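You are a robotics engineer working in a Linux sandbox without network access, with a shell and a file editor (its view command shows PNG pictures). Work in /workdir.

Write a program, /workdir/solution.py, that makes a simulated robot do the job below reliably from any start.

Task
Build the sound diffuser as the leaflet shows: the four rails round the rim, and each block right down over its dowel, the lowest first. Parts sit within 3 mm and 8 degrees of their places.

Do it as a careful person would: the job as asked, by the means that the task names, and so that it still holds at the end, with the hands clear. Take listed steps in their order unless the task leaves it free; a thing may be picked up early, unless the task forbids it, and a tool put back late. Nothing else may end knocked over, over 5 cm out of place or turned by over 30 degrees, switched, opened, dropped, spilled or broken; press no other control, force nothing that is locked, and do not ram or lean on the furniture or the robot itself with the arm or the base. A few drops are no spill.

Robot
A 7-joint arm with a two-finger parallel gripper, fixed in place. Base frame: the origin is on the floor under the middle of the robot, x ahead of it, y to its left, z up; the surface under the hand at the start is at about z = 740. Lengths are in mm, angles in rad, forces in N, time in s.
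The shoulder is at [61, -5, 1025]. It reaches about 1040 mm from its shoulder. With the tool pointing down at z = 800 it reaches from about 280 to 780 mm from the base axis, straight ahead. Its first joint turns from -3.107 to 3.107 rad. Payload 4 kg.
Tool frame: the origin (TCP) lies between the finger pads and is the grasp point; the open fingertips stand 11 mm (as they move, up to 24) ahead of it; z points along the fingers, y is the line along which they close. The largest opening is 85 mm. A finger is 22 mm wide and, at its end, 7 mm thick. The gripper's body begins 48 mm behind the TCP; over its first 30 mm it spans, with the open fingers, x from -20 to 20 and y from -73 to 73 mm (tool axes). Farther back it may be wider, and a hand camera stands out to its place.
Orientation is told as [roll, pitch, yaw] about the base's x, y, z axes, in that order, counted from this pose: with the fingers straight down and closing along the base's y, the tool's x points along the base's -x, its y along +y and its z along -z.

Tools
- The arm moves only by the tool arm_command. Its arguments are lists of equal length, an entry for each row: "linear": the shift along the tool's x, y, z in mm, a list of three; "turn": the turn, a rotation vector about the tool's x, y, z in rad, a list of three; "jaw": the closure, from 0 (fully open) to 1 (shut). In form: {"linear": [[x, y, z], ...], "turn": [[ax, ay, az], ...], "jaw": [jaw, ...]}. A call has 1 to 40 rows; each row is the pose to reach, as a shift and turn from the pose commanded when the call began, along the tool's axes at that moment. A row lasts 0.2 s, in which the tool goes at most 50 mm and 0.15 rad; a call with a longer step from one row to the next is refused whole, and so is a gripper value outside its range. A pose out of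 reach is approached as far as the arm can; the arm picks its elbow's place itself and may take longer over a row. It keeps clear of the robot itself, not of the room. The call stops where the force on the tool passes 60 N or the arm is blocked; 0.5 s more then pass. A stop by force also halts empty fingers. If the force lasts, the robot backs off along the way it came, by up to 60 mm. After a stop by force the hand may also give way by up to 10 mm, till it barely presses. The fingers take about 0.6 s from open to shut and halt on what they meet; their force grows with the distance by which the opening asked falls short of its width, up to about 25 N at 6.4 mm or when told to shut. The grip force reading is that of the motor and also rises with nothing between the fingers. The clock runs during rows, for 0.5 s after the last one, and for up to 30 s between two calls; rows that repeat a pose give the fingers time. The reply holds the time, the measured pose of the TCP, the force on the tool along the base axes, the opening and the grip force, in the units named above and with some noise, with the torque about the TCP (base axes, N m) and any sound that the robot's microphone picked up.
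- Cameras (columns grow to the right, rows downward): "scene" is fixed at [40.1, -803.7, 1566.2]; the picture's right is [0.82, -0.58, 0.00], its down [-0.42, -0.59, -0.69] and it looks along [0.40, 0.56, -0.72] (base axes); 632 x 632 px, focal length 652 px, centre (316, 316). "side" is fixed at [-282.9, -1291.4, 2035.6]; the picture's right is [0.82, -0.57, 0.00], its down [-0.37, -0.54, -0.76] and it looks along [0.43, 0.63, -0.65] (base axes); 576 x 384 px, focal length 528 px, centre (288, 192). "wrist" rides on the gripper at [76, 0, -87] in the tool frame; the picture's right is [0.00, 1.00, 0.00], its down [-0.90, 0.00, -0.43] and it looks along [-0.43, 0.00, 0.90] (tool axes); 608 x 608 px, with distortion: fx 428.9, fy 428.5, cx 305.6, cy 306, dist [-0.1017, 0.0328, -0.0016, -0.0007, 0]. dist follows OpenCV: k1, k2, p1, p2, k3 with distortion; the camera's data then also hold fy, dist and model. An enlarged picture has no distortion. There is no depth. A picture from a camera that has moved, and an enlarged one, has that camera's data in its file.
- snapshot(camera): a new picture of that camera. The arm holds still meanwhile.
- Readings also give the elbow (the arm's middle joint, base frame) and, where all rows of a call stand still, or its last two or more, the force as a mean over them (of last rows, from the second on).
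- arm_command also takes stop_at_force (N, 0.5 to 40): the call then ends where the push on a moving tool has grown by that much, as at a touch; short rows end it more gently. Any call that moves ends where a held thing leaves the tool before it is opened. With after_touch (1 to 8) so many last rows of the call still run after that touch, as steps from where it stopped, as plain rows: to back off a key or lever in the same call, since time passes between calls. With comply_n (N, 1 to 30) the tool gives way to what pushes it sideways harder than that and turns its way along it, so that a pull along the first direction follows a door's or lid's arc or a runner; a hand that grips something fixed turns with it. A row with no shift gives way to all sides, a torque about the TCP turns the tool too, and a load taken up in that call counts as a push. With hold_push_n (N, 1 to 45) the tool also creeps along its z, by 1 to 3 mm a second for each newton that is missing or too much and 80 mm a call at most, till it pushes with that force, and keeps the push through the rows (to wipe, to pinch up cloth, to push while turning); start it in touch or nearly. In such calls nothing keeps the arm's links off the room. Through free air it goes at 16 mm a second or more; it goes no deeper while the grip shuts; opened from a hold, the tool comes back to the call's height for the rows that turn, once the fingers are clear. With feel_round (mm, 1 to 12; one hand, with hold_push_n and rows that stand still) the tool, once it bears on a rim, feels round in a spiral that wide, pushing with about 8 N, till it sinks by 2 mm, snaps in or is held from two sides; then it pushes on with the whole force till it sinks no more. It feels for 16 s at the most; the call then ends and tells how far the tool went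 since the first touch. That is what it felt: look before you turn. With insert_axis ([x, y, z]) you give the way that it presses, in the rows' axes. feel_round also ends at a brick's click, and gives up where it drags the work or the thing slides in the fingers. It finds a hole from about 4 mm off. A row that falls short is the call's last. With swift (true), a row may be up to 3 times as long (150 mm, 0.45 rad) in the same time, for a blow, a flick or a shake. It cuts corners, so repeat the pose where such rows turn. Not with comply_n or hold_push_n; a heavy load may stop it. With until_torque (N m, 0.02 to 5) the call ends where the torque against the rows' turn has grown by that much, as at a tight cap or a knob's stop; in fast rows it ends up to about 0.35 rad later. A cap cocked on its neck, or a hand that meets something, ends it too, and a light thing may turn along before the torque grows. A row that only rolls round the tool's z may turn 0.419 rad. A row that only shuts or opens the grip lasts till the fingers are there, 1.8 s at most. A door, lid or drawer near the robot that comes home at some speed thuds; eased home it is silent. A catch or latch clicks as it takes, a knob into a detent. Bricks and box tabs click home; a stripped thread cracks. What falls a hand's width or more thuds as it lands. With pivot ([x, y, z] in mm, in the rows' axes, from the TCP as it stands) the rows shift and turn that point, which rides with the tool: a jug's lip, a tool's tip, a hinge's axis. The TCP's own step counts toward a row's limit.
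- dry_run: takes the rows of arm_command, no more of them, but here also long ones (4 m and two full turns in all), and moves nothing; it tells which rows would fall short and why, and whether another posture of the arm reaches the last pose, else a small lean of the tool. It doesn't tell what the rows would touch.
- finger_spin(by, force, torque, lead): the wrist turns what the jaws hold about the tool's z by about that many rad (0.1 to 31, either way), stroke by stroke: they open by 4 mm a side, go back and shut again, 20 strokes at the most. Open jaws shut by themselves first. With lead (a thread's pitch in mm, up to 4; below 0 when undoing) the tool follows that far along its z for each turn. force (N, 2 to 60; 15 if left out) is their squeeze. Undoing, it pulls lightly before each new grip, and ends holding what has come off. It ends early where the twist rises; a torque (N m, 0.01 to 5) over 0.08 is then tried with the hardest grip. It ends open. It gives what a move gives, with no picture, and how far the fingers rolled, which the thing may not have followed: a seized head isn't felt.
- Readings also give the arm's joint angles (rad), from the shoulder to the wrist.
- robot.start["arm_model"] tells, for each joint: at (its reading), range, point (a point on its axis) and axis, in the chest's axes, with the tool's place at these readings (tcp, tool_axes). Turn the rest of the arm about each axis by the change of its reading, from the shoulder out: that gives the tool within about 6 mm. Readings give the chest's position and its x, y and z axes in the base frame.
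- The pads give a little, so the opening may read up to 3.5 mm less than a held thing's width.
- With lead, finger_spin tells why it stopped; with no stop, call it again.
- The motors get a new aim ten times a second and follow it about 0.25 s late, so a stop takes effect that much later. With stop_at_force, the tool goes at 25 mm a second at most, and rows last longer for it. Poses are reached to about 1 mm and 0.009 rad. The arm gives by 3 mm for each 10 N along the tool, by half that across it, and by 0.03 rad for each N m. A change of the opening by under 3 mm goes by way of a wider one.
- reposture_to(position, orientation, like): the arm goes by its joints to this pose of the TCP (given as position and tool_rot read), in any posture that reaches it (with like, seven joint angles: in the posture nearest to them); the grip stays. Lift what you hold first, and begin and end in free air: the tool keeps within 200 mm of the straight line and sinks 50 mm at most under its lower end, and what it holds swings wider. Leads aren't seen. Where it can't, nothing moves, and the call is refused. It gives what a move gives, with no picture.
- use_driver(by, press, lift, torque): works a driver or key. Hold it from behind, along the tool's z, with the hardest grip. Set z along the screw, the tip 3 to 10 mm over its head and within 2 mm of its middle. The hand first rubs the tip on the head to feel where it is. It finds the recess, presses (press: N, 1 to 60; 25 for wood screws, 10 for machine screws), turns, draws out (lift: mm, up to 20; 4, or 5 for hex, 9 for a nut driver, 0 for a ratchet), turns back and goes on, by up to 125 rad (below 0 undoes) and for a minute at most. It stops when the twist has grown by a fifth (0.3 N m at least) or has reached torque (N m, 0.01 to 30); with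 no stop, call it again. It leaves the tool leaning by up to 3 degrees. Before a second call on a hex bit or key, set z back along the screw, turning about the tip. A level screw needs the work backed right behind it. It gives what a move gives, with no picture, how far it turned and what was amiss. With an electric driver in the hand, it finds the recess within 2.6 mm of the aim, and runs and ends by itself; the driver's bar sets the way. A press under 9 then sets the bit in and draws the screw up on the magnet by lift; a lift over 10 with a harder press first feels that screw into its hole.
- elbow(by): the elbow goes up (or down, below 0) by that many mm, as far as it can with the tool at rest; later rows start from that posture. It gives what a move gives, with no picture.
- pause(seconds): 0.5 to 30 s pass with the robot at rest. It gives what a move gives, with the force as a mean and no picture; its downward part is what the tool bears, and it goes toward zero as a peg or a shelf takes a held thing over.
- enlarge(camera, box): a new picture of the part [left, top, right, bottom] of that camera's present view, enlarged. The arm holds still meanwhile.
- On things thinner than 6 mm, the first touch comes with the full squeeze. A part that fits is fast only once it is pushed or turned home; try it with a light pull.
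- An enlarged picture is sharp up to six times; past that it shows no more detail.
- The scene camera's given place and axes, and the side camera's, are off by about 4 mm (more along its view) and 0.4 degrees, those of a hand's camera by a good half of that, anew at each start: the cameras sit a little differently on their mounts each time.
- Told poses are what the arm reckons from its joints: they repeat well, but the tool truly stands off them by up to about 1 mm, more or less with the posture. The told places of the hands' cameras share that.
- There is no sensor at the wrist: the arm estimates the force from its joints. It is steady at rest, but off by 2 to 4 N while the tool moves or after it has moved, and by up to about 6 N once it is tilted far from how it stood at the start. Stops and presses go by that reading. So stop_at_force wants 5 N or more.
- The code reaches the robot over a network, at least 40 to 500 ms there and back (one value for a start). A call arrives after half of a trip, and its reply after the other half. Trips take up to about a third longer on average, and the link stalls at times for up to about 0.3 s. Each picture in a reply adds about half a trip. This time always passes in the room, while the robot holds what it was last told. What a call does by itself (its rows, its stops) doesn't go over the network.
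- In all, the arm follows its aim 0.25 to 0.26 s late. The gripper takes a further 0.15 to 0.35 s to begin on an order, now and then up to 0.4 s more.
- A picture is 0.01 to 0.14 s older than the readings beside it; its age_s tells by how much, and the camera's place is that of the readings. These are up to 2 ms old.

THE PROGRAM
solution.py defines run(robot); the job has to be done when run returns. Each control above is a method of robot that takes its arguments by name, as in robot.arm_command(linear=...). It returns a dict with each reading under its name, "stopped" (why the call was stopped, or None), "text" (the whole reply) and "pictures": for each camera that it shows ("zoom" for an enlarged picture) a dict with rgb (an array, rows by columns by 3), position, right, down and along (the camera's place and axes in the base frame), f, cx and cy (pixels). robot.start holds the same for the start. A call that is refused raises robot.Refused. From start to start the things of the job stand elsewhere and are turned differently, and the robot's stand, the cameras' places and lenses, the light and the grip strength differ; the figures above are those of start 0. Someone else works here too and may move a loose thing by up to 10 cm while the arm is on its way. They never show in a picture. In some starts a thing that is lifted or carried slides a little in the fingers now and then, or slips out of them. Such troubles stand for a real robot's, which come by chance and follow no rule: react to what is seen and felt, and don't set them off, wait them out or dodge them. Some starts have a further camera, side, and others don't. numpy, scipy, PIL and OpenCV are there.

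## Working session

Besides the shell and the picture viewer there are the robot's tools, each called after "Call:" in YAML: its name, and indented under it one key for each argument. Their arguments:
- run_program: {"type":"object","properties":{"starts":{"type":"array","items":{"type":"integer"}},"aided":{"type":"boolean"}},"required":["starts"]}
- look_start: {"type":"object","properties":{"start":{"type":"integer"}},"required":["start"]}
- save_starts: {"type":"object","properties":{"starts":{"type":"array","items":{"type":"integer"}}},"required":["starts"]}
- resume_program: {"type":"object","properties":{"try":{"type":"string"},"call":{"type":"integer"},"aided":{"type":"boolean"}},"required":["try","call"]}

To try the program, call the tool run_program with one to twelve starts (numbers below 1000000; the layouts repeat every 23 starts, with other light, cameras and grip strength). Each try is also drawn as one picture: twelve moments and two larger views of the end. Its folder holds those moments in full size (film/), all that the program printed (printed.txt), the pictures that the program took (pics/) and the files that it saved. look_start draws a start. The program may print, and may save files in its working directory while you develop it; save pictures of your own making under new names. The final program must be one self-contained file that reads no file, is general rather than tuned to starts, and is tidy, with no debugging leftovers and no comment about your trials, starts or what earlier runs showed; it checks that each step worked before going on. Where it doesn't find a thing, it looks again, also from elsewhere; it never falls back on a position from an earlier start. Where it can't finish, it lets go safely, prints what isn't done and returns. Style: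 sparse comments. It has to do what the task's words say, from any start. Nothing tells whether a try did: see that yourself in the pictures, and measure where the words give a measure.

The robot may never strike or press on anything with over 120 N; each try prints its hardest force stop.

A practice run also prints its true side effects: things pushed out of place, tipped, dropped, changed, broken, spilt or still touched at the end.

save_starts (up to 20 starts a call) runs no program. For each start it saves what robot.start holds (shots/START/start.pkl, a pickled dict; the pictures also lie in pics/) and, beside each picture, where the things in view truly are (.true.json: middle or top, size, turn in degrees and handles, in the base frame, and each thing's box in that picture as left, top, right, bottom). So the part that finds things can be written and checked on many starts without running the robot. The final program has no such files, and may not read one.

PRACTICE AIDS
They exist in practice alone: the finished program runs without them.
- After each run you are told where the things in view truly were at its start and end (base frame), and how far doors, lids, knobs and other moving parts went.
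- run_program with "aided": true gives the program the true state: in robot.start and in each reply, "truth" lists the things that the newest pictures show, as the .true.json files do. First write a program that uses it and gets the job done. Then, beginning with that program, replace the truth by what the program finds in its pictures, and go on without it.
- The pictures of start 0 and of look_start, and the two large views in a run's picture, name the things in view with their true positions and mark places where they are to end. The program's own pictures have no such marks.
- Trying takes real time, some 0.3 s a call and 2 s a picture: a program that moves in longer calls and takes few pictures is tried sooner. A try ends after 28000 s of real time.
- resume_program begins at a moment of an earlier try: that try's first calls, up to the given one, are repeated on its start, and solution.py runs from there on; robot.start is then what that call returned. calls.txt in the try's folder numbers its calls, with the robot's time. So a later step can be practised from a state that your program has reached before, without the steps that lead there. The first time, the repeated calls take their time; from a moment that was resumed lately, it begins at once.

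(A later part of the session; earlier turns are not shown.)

```bash
cd /workdir; ls; ls dev; wc -l dev/p*.py; cat dev/p1_geom.py
```

```text
dev
pics
runs
shots
solution.py
start0
view
ba0.py
base.py
build.py
hook.py
layouts.pkl
lib.py
mklay.py
montage.py
p1_geom.py
p2_vision.py
p3_arm.py
p4_bench.py
p5_plan.py
p6_job.py
sheet.py
show.py
t1.py
t2.py
t3.py
t4.py
t5.py
t6.py
t7.py
x_ins.py
x_survey.py
  259 dev/p1_geom.py
  536 dev/p2_vision.py
  146 dev/p3_arm.py
  218 dev/p4_bench.py
  139 dev/p5_plan.py
  296 dev/p6_job.py
 1594 total
"""Builds the sound diffuser: four rails, then the white, orange, teal and brown blocks.

Things are boxes whose edges are fitted to the wrist camera's pictures. Lengths are in mm.
"""
import itertools

import cv2
import numpy as np
from scipy import ndimage
from scipy.spatial.transform import Rotation

# ---------------------------------------------------------------- the kit and its leaflet

TABLE = 740.0
SIZES = {
    "rail": (194.0, 20.0, 22.0),
    "white": (34.0, 34.0, 25.0),
    "orange": (34.0, 34.0, 50.0),
    "teal": (34.0, 34.0, 75.0),
    "brown": (34.0, 34.0, 100.0),
    "board": (216.0, 216.0, 19.0),
}
STEPS = ("rail", "white", "orange", "teal", "brown")
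PITCH = 35.0
# One place of each kind on the board; quarter turns of the board give the other three.
PLACES = {
    "rail": (-10.0, 98.0),
    "white": (PITCH, 0.0),
    "orange": (PITCH, PITCH),
    "teal": (2 * PITCH, 2 * PITCH),
    "brown": (2 * PITCH, 0.0),
}
RAIL_HOLES = (-60.0, 60.0)
DOWEL_RINGS = ((4.0, 0.0), (4.0, 9.5), (2.7, 12.0))  # radius and height
DOWEL_HEIGHT = DOWEL_RINGS[-1][1]
LEAFLET_SIZE = (420.0, 297.0)
LEAFLET_LEAN = np.radians(30)

# ---------------------------------------------------------------- the robot

SHOULDER = np.array([60.0, 0.0, 1025.0])
UPPER_ARM, FOREARM, WRIST_BACK = 421.0, 314.5, 309.5
OPENING = 85.0
CAMERA_PLACE, CAMERA_PITCH = (75.8, 0.0, -86.8), 0.4456
DOWN = np.diag([-1.0, 1.0, -1.0])
UP = np.array([0.0, 0.0, 1.0])

# ---------------------------------------------------------------- geometry


def turn(vector):
    return Rotation.from_rotvec(vector).as_matrix()


def turn_of(matrix):
    return Rotation.from_matrix(matrix).as_rotvec()


def about_z(angle):
    return turn([0.0, 0.0, angle])


def wrap(angle, period=2 * np.pi):
    return (angle + period / 2) % period - period / 2


def norm(vector):
    return np.linalg.norm(vector, axis=-1)


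def unit(vector):
    return vector / np.maximum(norm(vector), 1e-9)[..., None]


def ramp(x, low, high):
    return np.clip((x - low) / (high - low), 0, 1)


def bearing(point):
    return np.arctan2(point[1] - SHOULDER[1], point[0] - SHOULDER[0])


def radius(point):
    return norm(np.asarray(point)[..., :2] - SHOULDER[:2])


def polar(r, angle, z):
    return np.array([SHOULDER[0] + r * np.cos(angle), SHOULDER[1] + r * np.sin(angle), z])


class Pose:
    def __init__(self, p=(0.0, 0.0, 0.0), R=np.eye(3)):
        self.p = np.array(p, float)
        self.R = np.array(R, float)

    def __matmul__(self, other):
        return Pose(self.out(other.p), self.R @ other.R)

    def out(self, points):
        return np.asarray(points) @ self.R.T + self.p

    def into(self, points):
        return (np.asarray(points) - self.p) @ self.R

    def inverse(self):
        return Pose(-self.p @ self.R, self.R.T)

    def shifted(self, by):
        return Pose(self.p + by, self.R)

    def toward(self, other, share):
        return Pose(self.p + share * (other.p - self.p), turn(share * turn_of(other.R @ self.R.T)) @ self.R)

    @property
    def yaw(self):
        return np.arctan2(self.R[1, 0], self.R[0, 0])


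CAMERA = Pose(CAMERA_PLACE, turn([0.0, -CAMERA_PITCH, 0.0]) @ about_z(np.pi / 2))


class Box:
    """A thing of the kit, or with no kind a mere obstacle. A part's z points away from its hole."""

    SIGNS = np.array(list(itertools.product((-1.0, 1.0), repeat=3)))

    def __init__(self, pose, size=None, kind=None):
        self.pose = pose
        self.kind = kind
        self.half = np.array(SIZES[kind] if size is None else size, float) / 2
        self.quality = 0.0

    def at(self, pose):
        return Box(pose, 2 * self.half, self.kind)

    def moved(self, motion):
        return self.at(motion @ self.pose)

    def corners(self):
        return self.pose.out(self.SIGNS * self.half)

    @property
    def p(self):
        return self.pose.p

    @property
    def top(self):
        return self.p[2] + np.abs(self.pose.R[2]) @ self.half

    @property
    def bottom(self):
        return self.p[2] - np.abs(self.pose.R[2]) @ self.half

    @property
    def upright(self):
        return self.pose.R[2, 2] > 0.98


def spanning(x, y, z):
    limits = np.sort([x, y, z], axis=1)
    return Box(Pose(limits.mean(1)), limits[:, 1] - limits[:, 0])


def stack(boxes):
    return (np.array([b.pose.p for b in boxes]), np.array([b.pose.R for b in boxes]),
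            np.array([b.half for b in boxes]))


def gaps(first, second):
    """The gap between each box of one list and each of the other, by separating axes."""
    (pa, Ra, ha), (pb, Rb, hb) = stack(first), stack(second)
    shape = (len(first), len(second), 3, 3)
    A = np.broadcast_to(Ra.transpose(0, 2, 1)[:, None], shape)
    B = np.broadcast_to(Rb.transpose(0, 2, 1)[None], shape)
    mixed = np.cross(A[:, :, :, None], B[:, :, None]).reshape(shape[:2] + (9, 3))
    axes = np.concatenate([A, B, np.where(norm(mixed)[..., None] > 1e-3, unit(mixed), UP)], axis=2)
    apart = np.abs(np.einsum("abkx,abx->abk", axes, pb[None] - pa[:, None]))
    reach = (np.abs(axes @ Ra[:, None]) * ha[:, None, None]).sum(-1)
    reach += (np.abs(axes @ Rb[None]) * hb[None, :, None]).sum(-1)
    return (apart - reach).max(-1)


def clearance(first, second):
    return float(gaps(first, second).min()) if first and second else np.inf


def hidden(points, eye, boxes, grow=0.0):
    """Which of the points lie behind one of the boxes, seen from the eye."""
    if not boxes or not len(points):
        return np.zeros(len(points), bool)
    p, R, half = stack(boxes)
    start = np.einsum("bx,bxk->bk", eye - p, R)[:, None]
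    rays = (points - eye) @ R
    rays[np.abs(rays) < 1e-9] = 1e-9
    a, b = (-(half + grow)[:, None] - start) / rays, ((half + grow)[:, None] - start) / rays
    enter, leave = np.minimum(a, b).max(-1), np.maximum(a, b).min(-1)
    return ((enter < leave) & (leave > 0) & (enter < 1 - (2 * grow + 1.5) / norm(points - eye))).any(0)


def fingertip(width):
    """How far the fingertips stand ahead of the TCP at this opening."""
    return np.sqrt(57.5 ** 2 - (width / 2 - 5.5) ** 2) - 33.0


def finger_boxes(width):
    tip, pad = fingertip(width), width / 2
    boxes = []
    for s in (-1, 1):
        boxes.append(spanning((-11, 11), (s * pad, s * (pad + 8)), (tip - 38, tip)))
        boxes.append(spanning((-14, 14), (s * (pad + 6), s * (pad + 15)), (tip - 45, tip - 8)))
        for a, b, thick, wide in (((pad + 7.7, tip - 44.5), (13.2, -77.5), 13, 39),
                                  ((pad + 25.7, tip - 51), (62 - 0.12 * (OPENING - width), -86), 14, 26),
                                  ((pad + 7.7, tip - 44.5), (pad + 25.7, tip - 51), 13, 26)):
            a, b = np.array([0, s * a[0], a[1]]), np.array([0, s * b[0], b[1]])
            along = unit(b - a)
            axes = np.c_[[1, 0, 0], np.cross(along, [1, 0, 0]), along]
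            boxes.append(Box(Pose((a + b) / 2, axes), (wide, thick, norm(b - a) + thick)))
    return boxes + [spanning((-20, 20), (-38, 38), (-100, -48))]


def hand_boxes(width):
    """The hand with its cameras and the wrist, in the tool frame."""
    return finger_boxes(width) + [
        spanning((-58, 40), (-42, 42), (-160, -76)),
        spanning((38, 104), (-18, 18), (-125, -74)),
        spanning((30, 80), (-48, 48), (-200, -125)),
        spanning((-48, 48), (-48, 48), (-350, -150)),
    ]


def placed(boxes, pose):
    return [box.moved(pose) for box in boxes]


def hand_axes(yaw, tilt=0.0):
    """Fingers down, the camera behind them along yaw; a tilt points the fingers away from the camera."""
    return about_z(yaw) @ turn([0.0, -tilt, 0.0]) @ DOWN


def hand_yaw(pose):
    return np.arctan2(-pose.R[0, 1], pose.R[1, 1])


def place_on(board, kind, quarter):
    """Where a part belongs."""
    height = board.half[2] + SIZES[kind][2] / 2
    return Box(board.pose @ Pose(R=about_z(quarter * np.pi / 2)) @ Pose((*PLACES[kind], height)), kind=kind)


def dowel_feet(board, kind, quarter):
    part = place_on(board, kind, quarter)
    return part.pose.out([(x, 0.0, -part.half[2]) for x in (RAIL_HOLES if kind == "rail" else (0.0,))])


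def leaflet_box(x, y, yaw):
    """The sheet, standing with the middle of its foot at x, y and leaning back along yaw."""
    width, height = LEAFLET_SIZE
    foot = Pose((x, y, TABLE + 2), about_z(yaw) @ turn([0.0, LEAFLET_LEAN, 0.0]))
    return Box(foot @ Pose((1.0, 0.0, height / 2)), (2.0, width, height))
```

```bash
cd /workdir; cat dev/p2_vision.py
```

```text
# ---------------------------------------------------------------- pictures


class View:
    """A picture with its camera. mount corrects the told place of the camera, in the camera's axes."""

    def __init__(self, picture, mount=Pose(), width=None, known=(), grey=None):
        self.told = Pose(picture["position"], Rotation.from_matrix(
            np.array([picture["right"], picture["down"], picture["along"]]).T).as_matrix())
        self.pose = self.told @ mount
        self.tool = self.told @ CAMERA.inverse()
        self.focal = np.array([picture["f"], picture.get("fy", picture["f"])])
        self.centre = np.array([picture["cx"], picture["cy"]]) - 0.5
        self.dist = np.array(picture.get("dist", np.zeros(5)), float)
        self.blind = [] if width is None else placed(finger_boxes(width), self.tool)
        self.rgb = np.asarray(picture["rgb"])[..., :3].astype(np.float32)
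        self.shape = self.rgb.shape[:2]
        self.free = self.mask_behind(self.blind, 1.0) < 0.5
        logs = np.log(cv2.GaussianBlur(self.rgb, (0, 0), 1.0) + 3)
        bare = (self.free & ~self.outline(known, 10.0))[::4, ::4]
        self.grey = self.neutral(logs[::4, ::4][bare]) if grey is None or bare.mean() > 0.08 else grey
        logs -= self.grey
        self.red, self.yellow = logs[..., 0] - logs[..., 1], logs[..., 1] - logs[..., 2]
        self.light = logs[..., 1]
        self.maps = {}

    @staticmethod
    def neutral(pixels):
        """The table's colour, as logarithms."""
        tint = -np.diff(pixels, axis=1)
        middle = np.zeros(2)
        keep = np.ones(len(pixels), bool)
        for limit in (0.28, 0.12):
            near = (norm(tint - middle) < limit) & (pixels[:, 1] > np.log(40))
            if near.sum() > 50:
                keep, middle = near, np.median(tint[near], axis=0)
        level = np.percentile(pixels[keep, 1], 60)
        return np.float32([level + middle[0], level, level - middle[1]])

    @property
    def eye(self):
        return self.pose.p

    def project(self, points, pose=None):
        local = (pose or self.pose).into(points)
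        xy = local[..., :2] / np.maximum(local[..., 2:], 1.0)
        if self.dist.any():
            k1, k2, p1, p2, _ = self.dist
            x, y = xy[..., 0], xy[..., 1]
            r2 = np.minimum(x * x + y * y, 3.0)
            gain = 1 + k1 * r2 + k2 * r2 * r2
            xy = np.stack([x * gain + 2 * p1 * x * y + p2 * (r2 + 2 * x * x),
                           y * gain + p1 * (r2 + 2 * y * y) + 2 * p2 * x * y], axis=-1)
        return np.clip(xy * self.focal + self.centre, -2e4, 2e4)

    def rays(self, pixels):
        xy = (np.asarray(pixels, float) - self.centre) / self.focal
        xy = cv2.undistortPoints(xy.reshape(-1, 1, 2), np.eye(3), self.dist).reshape(-1, 2)
        return np.c_[xy, np.ones(len(xy))] @ self.pose.R.T

    def on_level(self, pixels, z):
        rays = self.rays(pixels)
        return self.eye + rays * ((z - self.eye[2]) / np.minimum(rays[:, 2:], -1e-3))

    def scale(self, point):
        """Pixels to a mm."""
        return self.focal[0] / max(self.pose.into(point)[2], 30.0)

    def inside(self, pixels, margin=2.0):
        return ((pixels > margin) & (pixels < np.array(self.shape[::-1]) - 1 - margin)).all(-1)

    def sees(self, points, boxes=(), grow=0.5):
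        return self.inside(self.project(points)) & ~hidden(points, self.eye, self.blind + list(boxes), grow)

    def mask_behind(self, boxes, grow, cell=4):
        rows, columns = self.shape
        if not boxes:
            return np.zeros(self.shape, np.float32)
        v, u = np.mgrid[(cell - 1) / 2:rows:cell, (cell - 1) / 2:columns:cell]
        far = self.eye + 3000 * self.rays(np.c_[u.ravel(), v.ravel()])
        mask = hidden(far, self.eye, boxes, grow).reshape(u.shape).astype(np.float32)
        return cv2.resize(mask, (columns, rows))

    def outline(self, boxes, grow):
        mask = np.zeros(self.shape, np.uint8)
        for box in boxes:
            corners = box.pose.out(Box.SIGNS * (box.half + grow))
            if self.pose.into(corners)[:, 2].min() > 15:
                steps = np.linspace(0, 1, 5)[:, None, None, None]
                points = (corners[:, None] * steps + corners[None] * (1 - steps)).reshape(-1, 3)
                cv2.fillConvexPoly(mask, cv2.convexHull(np.int32(np.round(self.project(points)))), 1)
        return mask > 0

    def colour(self, kind):
        """How much each pixel looks like a thing of this kind, from 0 to 1."""
        if kind not in self.maps:
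            red, yellow, light = self.red, self.yellow, self.light
            if kind == "teal":
                like = ramp(-red, 0.12, 0.3)
            elif kind == "orange":
                like = ramp(red, 0.27, 0.35) * ramp(yellow - 1.12 * red, -0.06, 0.06)
            elif kind == "brown":
                like = ramp(red, 0.1, 0.2) * ramp(yellow - 1.12 * red, 0.06, -0.04)
            elif kind == "rail":
                like = ramp(yellow, 0.16, 0.27) * ramp(red, 0.39, 0.31) * ramp(yellow - 1.2 * red, -0.04, 0.06)
            else:
                like = ramp(np.hypot(red, yellow), 0.26, 0.16)
                like *= ramp(light, 0.04, 0.2) if kind == "white" else ramp(light, -0.2, -0.4)
            self.maps[kind] = like.astype(np.float32)
        return self.maps[kind]


def sample(image, pixels):
    grid = pixels.reshape(len(pixels), -1, 2).astype(np.float32)
    values = cv2.remap(image, grid, None, cv2.INTER_LINEAR, borderMode=cv2.BORDER_REPLICATE)
    return values.reshape(pixels.shape[:-1] + image.shape[2:])


# ---------------------------------------------------------------- fitting edges

CREASE, RIM, BRIGHT_RIM = 0, 1, 2


def box_marks(box, view):
    """Short pieces of the box's visible edges: middle, half span, a point inside, type and weight."""
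    eye = box.pose.into(view.eye)
    scale = view.scale(box.p)
    slant = np.abs(np.abs(eye) - box.half) / norm(eye)
    rows = []
    for a, i, j in ((0, 1, 2), (1, 2, 0), (2, 0, 1)):
        for si, sj in itertools.product((-1, 1), repeat=2):
            sees_i, sees_j = si * eye[i] > box.half[i], sj * eye[j] > box.half[j]
            if not (sees_i or sees_j):
                continue
            length = 2 * box.half[a] * scale * np.sqrt(1 - (eye[a] / norm(eye)) ** 2)
            if length < 7:
                continue
            # A face seen nearly edge on brings two edges too close together to tell apart.
            thin = min(2 * box.half[j] * slant[i] * scale if sees_i else 9,
                       2 * box.half[i] * slant[j] * scale if sees_j else 9)
            if thin < 3 and sees_i and sees_j:
                continue
            count = int(np.clip(length / 9, 1, 4 + box.half[a] / 10))
            span = 0.84 * box.half[a] / count
            for k in range(count):
                row = np.zeros(11)
                row[[a, i, j]] = (2 * k + 1 - count) * span, si * box.half[i], sj * box.half[j]
                row[3 + a] = span
                row[6 + a] = row[a]
                row[9:] = CREASE if sees_i and sees_j else RIM, 1.0 if thin >= 3 else 0.3
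                rows.append(row)
    rows = np.array(rows).reshape(-1, 11)
    return np.c_[box.pose.out(rows[:, :3]), rows[:, 3:6] @ box.pose.R.T, box.pose.out(rows[:, 6:9]), rows[:, 9:]]


def dowel_marks(feet, view):
    """The same for the outlines of dowels."""
    angles = np.arange(12) * np.pi / 6
    outward = np.tile(np.c_[np.cos(angles), np.sin(angles), 0 * angles], (len(feet), 1))
    feet = np.repeat(feet, len(angles), axis=0)
    along = np.cross(UP, outward)
    sight = unit(feet - view.eye)
    across = unit(np.cross(along, sight))
    across *= np.sign((across * outward).sum(1))[:, None]
    rings = np.array([feet + r * outward + z * UP for r, z in DOWEL_RINGS])
    points = rings[(unit(rings - view.eye) * across).sum(-1).argmax(0), np.arange(len(feet))]
    ones = np.ones(len(feet))
    return np.c_[points, 0.5 * along, points - 3 * outward, BRIGHT_RIM * ones, ones]


def find_edges(view, marks, reach, kind):
    """For each mark: its outward normal in the picture, the nearest good edge along it and its contrast."""
    points, spans, inner, types = marks[:, :3], marks[:, 3:6], marks[:, 6:9], marks[:, 9]
    line = view.project(points[:, None] + np.linspace(-1, 1, 5)[:, None] * spans[:, None])
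    normal = unit((line[:, -1] - line[:, 0]) @ np.array([[0.0, 1.0], [-1.0, 0.0]]))
    normal *= np.where(((line[:, 2] - view.project(inner)) * normal).sum(1) < 0, -1, 1)[:, None]
    offsets = np.arange(-round(2 * reach) - 5, round(2 * reach) + 6) / 2
    grid = line[:, :, None] + offsets[:, None] * normal[:, None, None]
    profile = sample(view.rgb, grid).mean(1)
    slope = 2 * ndimage.gaussian_filter1d(profile, 1.3, axis=1, order=1, mode="nearest")
    steep = np.where((types == BRIGHT_RIM)[:, None], np.maximum(-slope[..., :2].mean(-1), 0),
                     norm(slope) / np.sqrt(3))
    contrast = steep / (ndimage.uniform_filter1d(profile.mean(-1), 9, axis=1) + 15)
    merit = np.sqrt(contrast) * np.exp(-0.5 * (offsets / (0.9 * reach)) ** 2)
    if kind in ("rail", "orange", "teal", "brown"):
        like = sample(view.colour(kind), grid).mean(1)
        within, beyond = np.roll(like, 4, axis=1), np.roll(like, -4, axis=1)
        merit *= np.where((types == RIM)[:, None], 0.15 + within * (1 - 0.6 * beyond),
                          0.15 + np.minimum(within, beyond))
    merit *= (steep >= np.roll(steep, 1, axis=1)) & (steep > np.roll(steep, -1, axis=1))
    best = merit[:, 5:-5].argmax(1) + 5
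    rows = np.arange(len(marks))
    before, peak, after = (steep[rows, best + k] for k in (-1, 0, 1))
    offset = offsets[best] + 0.25 * np.clip((after - before) / np.maximum(2 * peak - before - after, 1e-6), -1, 1)
    return normal, line[:, 2] + offset[:, None] * normal, contrast[rows, best] * (merit[rows, best] > 0)


class Edges:
    """The edges that a view shows near some boxes and dowels; trust is the weight of each box."""

    def __init__(self, view, boxes, feet, others, reach, trust=None):
        groups = [(box_marks(box, view), box, 1.0 if trust is None else trust[k]) for k, box in enumerate(boxes)]
        if len(feet):
            groups.append((dowel_marks(feet, view), None, 1.0))
        found = [np.zeros((0, 10))]
        for marks, box, weight in groups:
            screens = [b for b in list(boxes) + list(others) if b is not box]
            marks = marks[view.sees(marks[:, :3] + marks[:, 3:6], screens) & view.sees(marks[:, :3] - marks[:, 3:6], screens)]
            if len(marks):
                pixels = np.clip(reach * view.scale(marks[:, :3].mean(0)), 2.0, 40.0)
                normal, edge, contrast = find_edges(view, marks, pixels, box.kind if box else None)
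                found.append(np.c_[marks[:, :3], normal, edge, contrast, weight * marks[:, 10], marks[:, 9]])
        found = np.vstack(found)
        self.view = view
        self.points, self.normal, self.edge = found[:, :3], found[:, 3:5], found[:, 5:7]
        self.contrast, self.type = found[:, 7], found[:, 9]
        self.weight = found[:, 8] * ramp(self.contrast, 0.008, 0.04)

    def misfit(self, motion=Pose(), camera=None):
        return ((self.view.project(motion.out(self.points), camera) - self.edge) * self.normal).sum(1)

    def agreeing(self, tolerance=0.8):
        """Which marks have an edge within so many mm."""
        if not len(self.points):
            return np.zeros(0, bool)
        limit = max(1.0, tolerance * self.view.scale(self.points.mean(0)))
        return (np.abs(self.misfit()) < limit) & (self.contrast > 0.012)


def solve(misfit, weight, x, sigma, softness):
    """Robust least squares from x, with a prior about zero; parameters of no sigma stay as they are."""
    sigma = np.asarray(sigma, float)
    free = np.flatnonzero(sigma)
    x = x.copy()
    error = misfit(x)
    steps = 1e-3 * np.eye(len(x)) * sigma
    jacobian = np.array([(misfit(x + steps[k]) - error) * 1e3 for k in free]).T.reshape(len(error), len(free))
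    prior, z = x[free] / sigma[free], np.zeros(len(free))
    for soft in (3 * softness, 2 * softness, softness, softness, softness):
        w = 4 * weight / (1 + ((error + jacobian @ z) / soft) ** 2) ** 1.5
        normal = jacobian.T @ (w[:, None] * jacobian) + np.eye(len(free))
        z = -np.linalg.solve(normal, jacobian.T @ (w * error) + prior)
    x[free] += z * sigma[free]
    spread = np.zeros(len(x))
    spread[free] = np.sqrt(np.diag(np.linalg.inv(normal))) * sigma[free]
    return x, spread


def nudge(x):
    return Pose(x[:3], turn(x[3:6]))


def fit(views, boxes, sigma, reaches, others=(), feet=(), frame=None, trust=None):
    """The rigid motion that lays the boxes and dowels on their edges, and how uncertain it is.

    sigma tells how far they may be off along and about the frame's axes; reaches are search widths in mm.
    """
    frame = frame or Pose(boxes[0].p)
    back = frame.inverse()
    x, spread = np.zeros(6), np.array(sigma, float)
    for reach in reaches:
        motion = frame @ nudge(x) @ back
        moved_feet = motion.out(feet) if len(feet) else ()
        found = [Edges(view, placed(boxes, motion), moved_feet, others, reach, trust) for view in views]
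        undo = motion.inverse()

        def misfit(y):
            change = frame @ nudge(y) @ back @ undo
            return np.concatenate([edges.misfit(change) for edges in found])

        softness = max(0.6, 0.25 * reach * views[0].scale(frame.p))
        x, spread = solve(misfit, np.concatenate([edges.weight for edges in found]), x, sigma, softness)
    return frame @ nudge(x) @ back, spread


def face_points(box, eye):
    """Points spread over the faces that look at the eye, their share of the view, and which face upward."""
    local = box.pose.into(eye)
    points, shares, upward = [np.zeros((0, 3))], [np.zeros(0)], [np.zeros(0, bool)]
    for a, i, j in ((0, 1, 2), (1, 2, 0), (2, 0, 1)):
        if abs(local[a]) > box.half[a]:
            u, v = np.meshgrid(*(np.linspace(2.5 - box.half[k], box.half[k] - 2.5, int(3 + box.half[k] / 8))
                                 for k in (i, j)))
            face = np.zeros((u.size, 3))
            face[:, a], face[:, i], face[:, j] = np.sign(local[a]) * box.half[a], u.ravel(), v.ravel()
            points.append(box.pose.out(face))
            shares.append(np.full(u.size, box.half[i] * box.half[j] * (abs(local[a]) - box.half[a]) / u.size))
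            upward.append(np.full(u.size, np.sign(local[a]) * box.pose.R[2, a] > 0.6))
    shares = np.concatenate(shares)
    return np.vstack(points), shares / max(shares.sum(), 1e-9), np.concatenate(upward)


def visible(view, box, others=()):
    points, shares, _ = face_points(box, view.eye)
    return float(shares[view.sees(points, others)].sum())


def judge(view, box, others=()):
    """How much of the box the view could show, and how well colour and edges agree with it there."""
    points, shares, upward = face_points(box, view.eye)
    seen = view.sees(points, others)
    if shares[seen].sum() < 0.1:
        return 0.0, 0.0
    pixels = view.project(points[seen])
    like = sample(view.colour(box.kind), pixels)
    edges = Edges(view, [box], (), others, 1.5)
    agreeing = edges.agreeing()
    if box.kind == "white" and len(agreeing):
        like = sample(np.hypot(view.red, view.yellow), pixels) < 0.25
        level = np.percentile(sample(view.light, pixels), 70)
        beyond = sample(view.light, edges.edge + 4 * edges.normal)
        agreeing &= ((edges.type == CREASE) | (beyond < level - 0.12)) & (level > -0.25)
    elif box.kind in ("orange", "brown"):
        either = sample(view.colour("orange"), pixels) + sample(view.colour("brown"), pixels)
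        like = np.where(upward[seen], like, np.minimum(either, 1))
    weight = np.where(edges.type == CREASE, 0.4, 1.0)
    support = weight @ agreeing / (weight.sum() + 1)
    return float(shares[seen].sum()), float(np.average(like, weights=shares[seen]) ** 2 * support)


def rate(views, box, others=()):
    """The same over several views, each of which may be a little off: summed visibility and mean agreement."""
    results = [(0.0, 0.0)]
    for view in views:
        if visible(view, box, others) > 0.2:
            slack = (1.2, 1.2, 0.0, 0.0, 0.0, 0.008)
            results.append(judge(view, box.moved(fit([view], [box], slack, (2.5,), others)[0]), others))
    seen, agreement = np.array(results).T
    return float(seen.sum()), float((seen ** 2) @ agreement / max((seen ** 2).sum(), 1e-9))


# ---------------------------------------------------------------- finding things

FLAT = (8.0, 8.0, 0.0, 0.0, 0.0, 0.15)


def narrow_parts(image, pixels):
    """What is left of an image when everything wider than so many pixels is taken away."""
    small = cv2.resize(image, None, fx=0.25, fy=0.25, interpolation=cv2.INTER_AREA)
    disc = cv2.getStructuringElement(cv2.MORPH_ELLIPSE, (int(pixels / 8) * 2 + 1,) * 2)
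    wide = cv2.dilate(cv2.morphologyEx(small, cv2.MORPH_OPEN, disc), np.ones((3, 3)))
    return image - cv2.resize(wide, image.shape[::-1])


def patches(view, kind, explained):
    """Pixels of each patch of the kind's colour that the explained boxes don't account for."""
    middle = view.on_level([view.centre * (1, 0.7)], TABLE + 30)[0]
    scale = view.scale(middle)
    mask = (view.colour(kind) > 0.5) & view.free & ~view.outline(explained, 2.5)
    if kind == "white":
        mask &= narrow_parts(view.light, 75 * scale) > 0.13
    elif kind == "rail":
        mask &= narrow_parts(view.colour(kind), 95 * scale) > 0.4
    size = max(3, int((60 if kind == "board" else 11) * scale))
    mask = mask.astype(np.uint8)
    if kind == "board":
        mask = cv2.morphologyEx(mask, cv2.MORPH_CLOSE, np.ones((size // 3,) * 2))
    mask = cv2.morphologyEx(mask, cv2.MORPH_OPEN, cv2.getStructuringElement(cv2.MORPH_ELLIPSE, (size, size)))
    count, labels = cv2.connectedComponents(mask)
    found = []
    for label in range(1, count):
        pixels = np.argwhere(labels == label)[:, ::-1]
        spot = view.on_level([pixels.mean(0)], TABLE + 25)[0]
        area = len(pixels) / view.scale(spot) ** 2
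        if 170 < radius(spot) < 1080 and area > 0.25 * SIZES[kind][0] * min(SIZES[kind][1:]):
            found.append((pixels[::max(1, len(pixels) // 400)], area))
    return found


def top_faces(view, kind, pixels, length, width, level, count):
    """The likeliest x, y and yaw of level rectangles of the kind's colour around a patch."""
    cell = 4.0 if kind == "board" else 1.6
    spots = view.on_level(pixels, level)[:, :2]
    middle, extent = cv2.minEnclosingCircle(spots.astype(np.float32))
    n = int(min(extent + 14 + 0.15 * length, 330) / cell)
    y, x = np.mgrid[-n:n + 1, -n:n + 1] * cell
    grid = view.project(np.dstack([x + middle[0], y + middle[1], np.full(x.shape, level)]))
    valid = sample(view.free.astype(np.float32), grid) * view.inside(grid)
    smooth = cv2.GaussianBlur(view.rgb, (0, 0), max(0.5, 0.5 * cell * view.scale([*middle, level])))
    logs = np.log(sample(smooth, grid) + 15)
    layers = np.dstack([logs[..., 0], logs[..., 2], sample(view.colour(kind), grid) * valid, valid]).astype(np.float32)
    a, b = round(length / 2 / cell), round(width / 2 / cell)
    period = np.pi / 2 if length == width else np.pi
    steps = int(period / min(0.13, 2.2 * cell / length * 1.3))
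    best = np.zeros(x.shape, np.float32)
    yaws = np.zeros(x.shape, np.float32)
    for yaw in np.arange(steps) * period / steps:
        spin = cv2.getRotationMatrix2D((n, n), np.degrees(yaw), 1)
        turned = cv2.warpAffine(layers, spin, x.shape)
        like, shown = (cv2.blur(turned[..., k], (2 * a - 3, 2 * b - 3), borderType=cv2.BORDER_CONSTANT) for k in (2, 3))
        fill = ramp(like / (shown + 1e-3), 0.7, 0.92) * ramp(shown, 0.5, 0.7)
        if fill.max() < 0.1:
            continue
        sure = cv2.erode(turned[..., 3], np.ones((3, 3)))[..., None] > 0.9
        sides, rough = [], 0
        for dx, dy, window, shift in ((1, 0, (1, 2 * b - 1), a), (0, 1, (2 * a - 1, 1), b)):
            slope = cv2.Sobel(turned[..., :2], -1, dx, dy, ksize=1) * sure
            strength = norm(cv2.blur(slope, window))
            strength /= strength + 0.09
            sides += [np.roll(strength, s * shift, axis=dx) for s in (-1, 1)]
            rough = rough + cv2.blur(strength, (max(1, 2 * a - 7), max(1, 2 * b - 7)))
        score = fill * (np.mean(sides, axis=0) + 0.3 * np.min(sides, axis=0) - 0.35 * rough)
        score = cv2.warpAffine(score.astype(np.float32), spin, x.shape, flags=cv2.WARP_INVERSE_MAP | cv2.INTER_LINEAR)
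        yaws[score > best] = yaw
        best = np.maximum(best, score)
    peaks = np.argwhere((best == ndimage.maximum_filter(best, 5)) & (best > 0.15))
    peaks = sorted(peaks, key=lambda k: -best[tuple(k)])[:count]
    return [(middle[0] + x[i, j], middle[1] + y[i, j], float(yaws[i, j])) for i, j in peaks]


def guesses(view, kind, explained, floor, lying=False):
    """Boxes of a kind, resting at the floor's height, for the patches that nothing explains yet."""
    size = np.array(SIZES[kind])
    rest = turn([0.0, np.pi / 2, 0.0]) if lying else np.eye(3)
    length, width, height = np.round(np.abs(rest) @ size, 6)
    boxes = []
    for pixels, area in patches(view, kind, explained):
        count = min(8, 2 + int(area / (length * width)))
        for x, y, yaw in top_faces(view, kind, pixels, length, width, floor + height, count):
            box = Box(Pose((x, y, floor + height / 2), about_z(yaw) @ rest), kind=kind)
            box = box.moved(fit([view], [box], FLAT, (4.0, 2.0))[0])
            seen, agreement = judge(view, box, explained)
            box.quality = seen * agreement
            boxes.append(box)
    return [box for box in boxes if box.quality > 0.15 or kind == "board"]


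def pick_out(views, boxes, known):
    """Those of the guessed boxes that the views bear out, none inside another."""
    distinct = []
    for box in sorted(boxes, key=lambda b: -b.quality):
        if not any(b.kind == box.kind and norm(b.p - box.p) < 4 for b in distinct) and clearance([box], known) > -3:
            seen, agreement = rate(views, box, known)
            box.quality = agreement * min(1.0, 0.5 + 0.5 * seen)
            distinct.append(box)
    chosen = []
    for box in sorted(distinct, key=lambda b: -b.quality):
        if box.quality > 0.12 and clearance([box], chosen) > -3:
            chosen.append(box)
    # Tall things hide low ones, so they are settled first.
    kept = []
    for box in sorted(chosen, key=lambda b: -b.top):
        others = known + kept
        box = box.moved(fit(views, [box], FLAT, (3.0, 1.5), others)[0])
        seen, box.quality = rate(views, box, others)
        if box.quality > 0.55 and seen > 0.55 and clearance([box], others) > -3:
            kept.append(box)
    return kept


def find_leaflet(views, board):
    """The leaflet behind the board, by its white paper and its two rows of four pictures."""
    width, height = LEAFLET_SIZE
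    marks = [(u + du, v + dv, -1.0) for u in (-150, -50, 50, 150) for v in (58, 188)
             for du, dv in ((0, 0), (20, 0), (-20, 0), (0, 18), (0, -18))]
    marks += [(u, v, 1.0) for u in range(-200, 201, 50) for v in (6, 143, height - 4)]
    marks += [(s * (width / 2 - 5), v, 1.0) for s in (-1, 1) for v in range(20, 290, 35)]
    marks += [(u, v, -0.5) for u in range(-200, 201, 50) for v in (-8, height + 8)]
    marks += [(s * (width / 2 + 8), v, -0.5) for s in (-1, 1) for v in range(20, 290, 35)]
    u, v, shade = np.array(marks).T
    images = [cv2.GaussianBlur(view.light, (0, 0), 2.5 * view.scale(board.p)) for view in views]

    def score(poses):
        back = v * np.sin(LEAFLET_LEAN)
        c, s = np.cos(poses[:, 2:]), np.sin(poses[:, 2:])
        points = np.dstack([poses[:, :1] + c * back - s * u, poses[:, 1:2] + s * back + c * u,
                            TABLE + 2 + 0 * c + v * np.cos(LEAFLET_LEAN)])
        total, shown = 0.0, 0.0
        for view, image in zip(views, images):
            pixels = view.project(points)
            seen = view.inside(pixels) * sample(view.free.astype(np.float32), pixels)
            count = seen.sum(1, keepdims=True) + 1e-6
            a, b = (seen * (z - (seen * z).sum(1, keepdims=True) / count)
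                    for z in (np.clip(sample(image, pixels), -0.6, 0.7), shade))
            share = (count[:, 0] / len(shade)) ** 2
            total = total + share * (a * b).sum(1) / (norm(a) * norm(b) + 0.3)
            shown = shown + share
        return total / (shown + 0.2)

    away = bearing(board.p)
    coarse = np.array([(*(board.p + about_z(yaw) @ (back, aside, 0))[:2], yaw)
                       for yaw in away + np.arange(-0.9, 0.91, 0.1)
                       for back in range(90, 460, 16) for aside in range(-220, 221, 20)])
    steps = np.array(list(itertools.product((-1, 0, 1), repeat=3))) * (8.0, 8.0, 0.04)
    results = []
    for pose in coarse[np.argsort(-score(coarse))[:8]]:
        for size in (1, 1, 1, 0.5, 0.5, 0.25, 0.25):
            trial = pose + size * steps
            scores = score(trial)
            pose = trial[scores.argmax()]
        results.append((scores.max(), tuple(pose)))
    quality, pose = max(results)
    sheet = leaflet_box(*pose)
    sheet.quality = quality
    return sheet


def all_dowels(board):
    return np.vstack([dowel_feet(board, kind, quarter) for kind in STEPS for quarter in range(4)])


def find_board(views):
    """The bare board: of the dark squares, the one on which the most dowels show."""
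    boards = [box for view in views for box in guesses(view, "board", [], TABLE)]
    for board in boards:
        board.quality = max(Edges(view, [], all_dowels(board), [], 3.0).agreeing(3.0).sum() for view in views)
    return max(boards, key=lambda board: board.quality, default=None)


def calibrate(views, board, others, mount):
    """The wrist camera's true seat on its mount and the board's pose, from several views of the board."""
    sigma = (3.0,) * 3 + (0.008,) * 3 + (8.0, 8.0, 0.4, 0.003, 0.003, 0.05) + (0.4,) * (3 * len(views))
    frame = Pose(board.p)
    x = np.r_[mount.p, turn_of(mount.R), np.zeros(len(sigma) - 6)]

    def cameras(y):
        return [(view.told @ nudge(y[:6])).shifted(y[12 + 3 * k:15 + 3 * k]) for k, view in enumerate(views)]

    def motion(y):
        return frame @ nudge(y[6:12]) @ frame.inverse()

    for reach in (7.0, 5.0, 3.0, 1.5, 1.0, 1.0):
        now = board.moved(motion(x))
        for view, camera in zip(views, cameras(x)):
            view.pose = camera
        found = [Edges(view, [now], all_dowels(now) if reach < 6 else (), others, reach) for view in views]
        undo = motion(x).inverse()

        def misfit(y):
            return np.concatenate([e.misfit(motion(y) @ undo, camera) for e, camera in zip(found, cameras(y))])

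        x, _ = solve(misfit, np.concatenate([e.weight for e in found]), x, sigma, max(0.6, 0.5 * reach))
    agreement = np.concatenate([e.agreeing() for e in found])
    return nudge(x[:6]), board.moved(motion(x)), agreement.mean() if len(agreement) else 0.0
```

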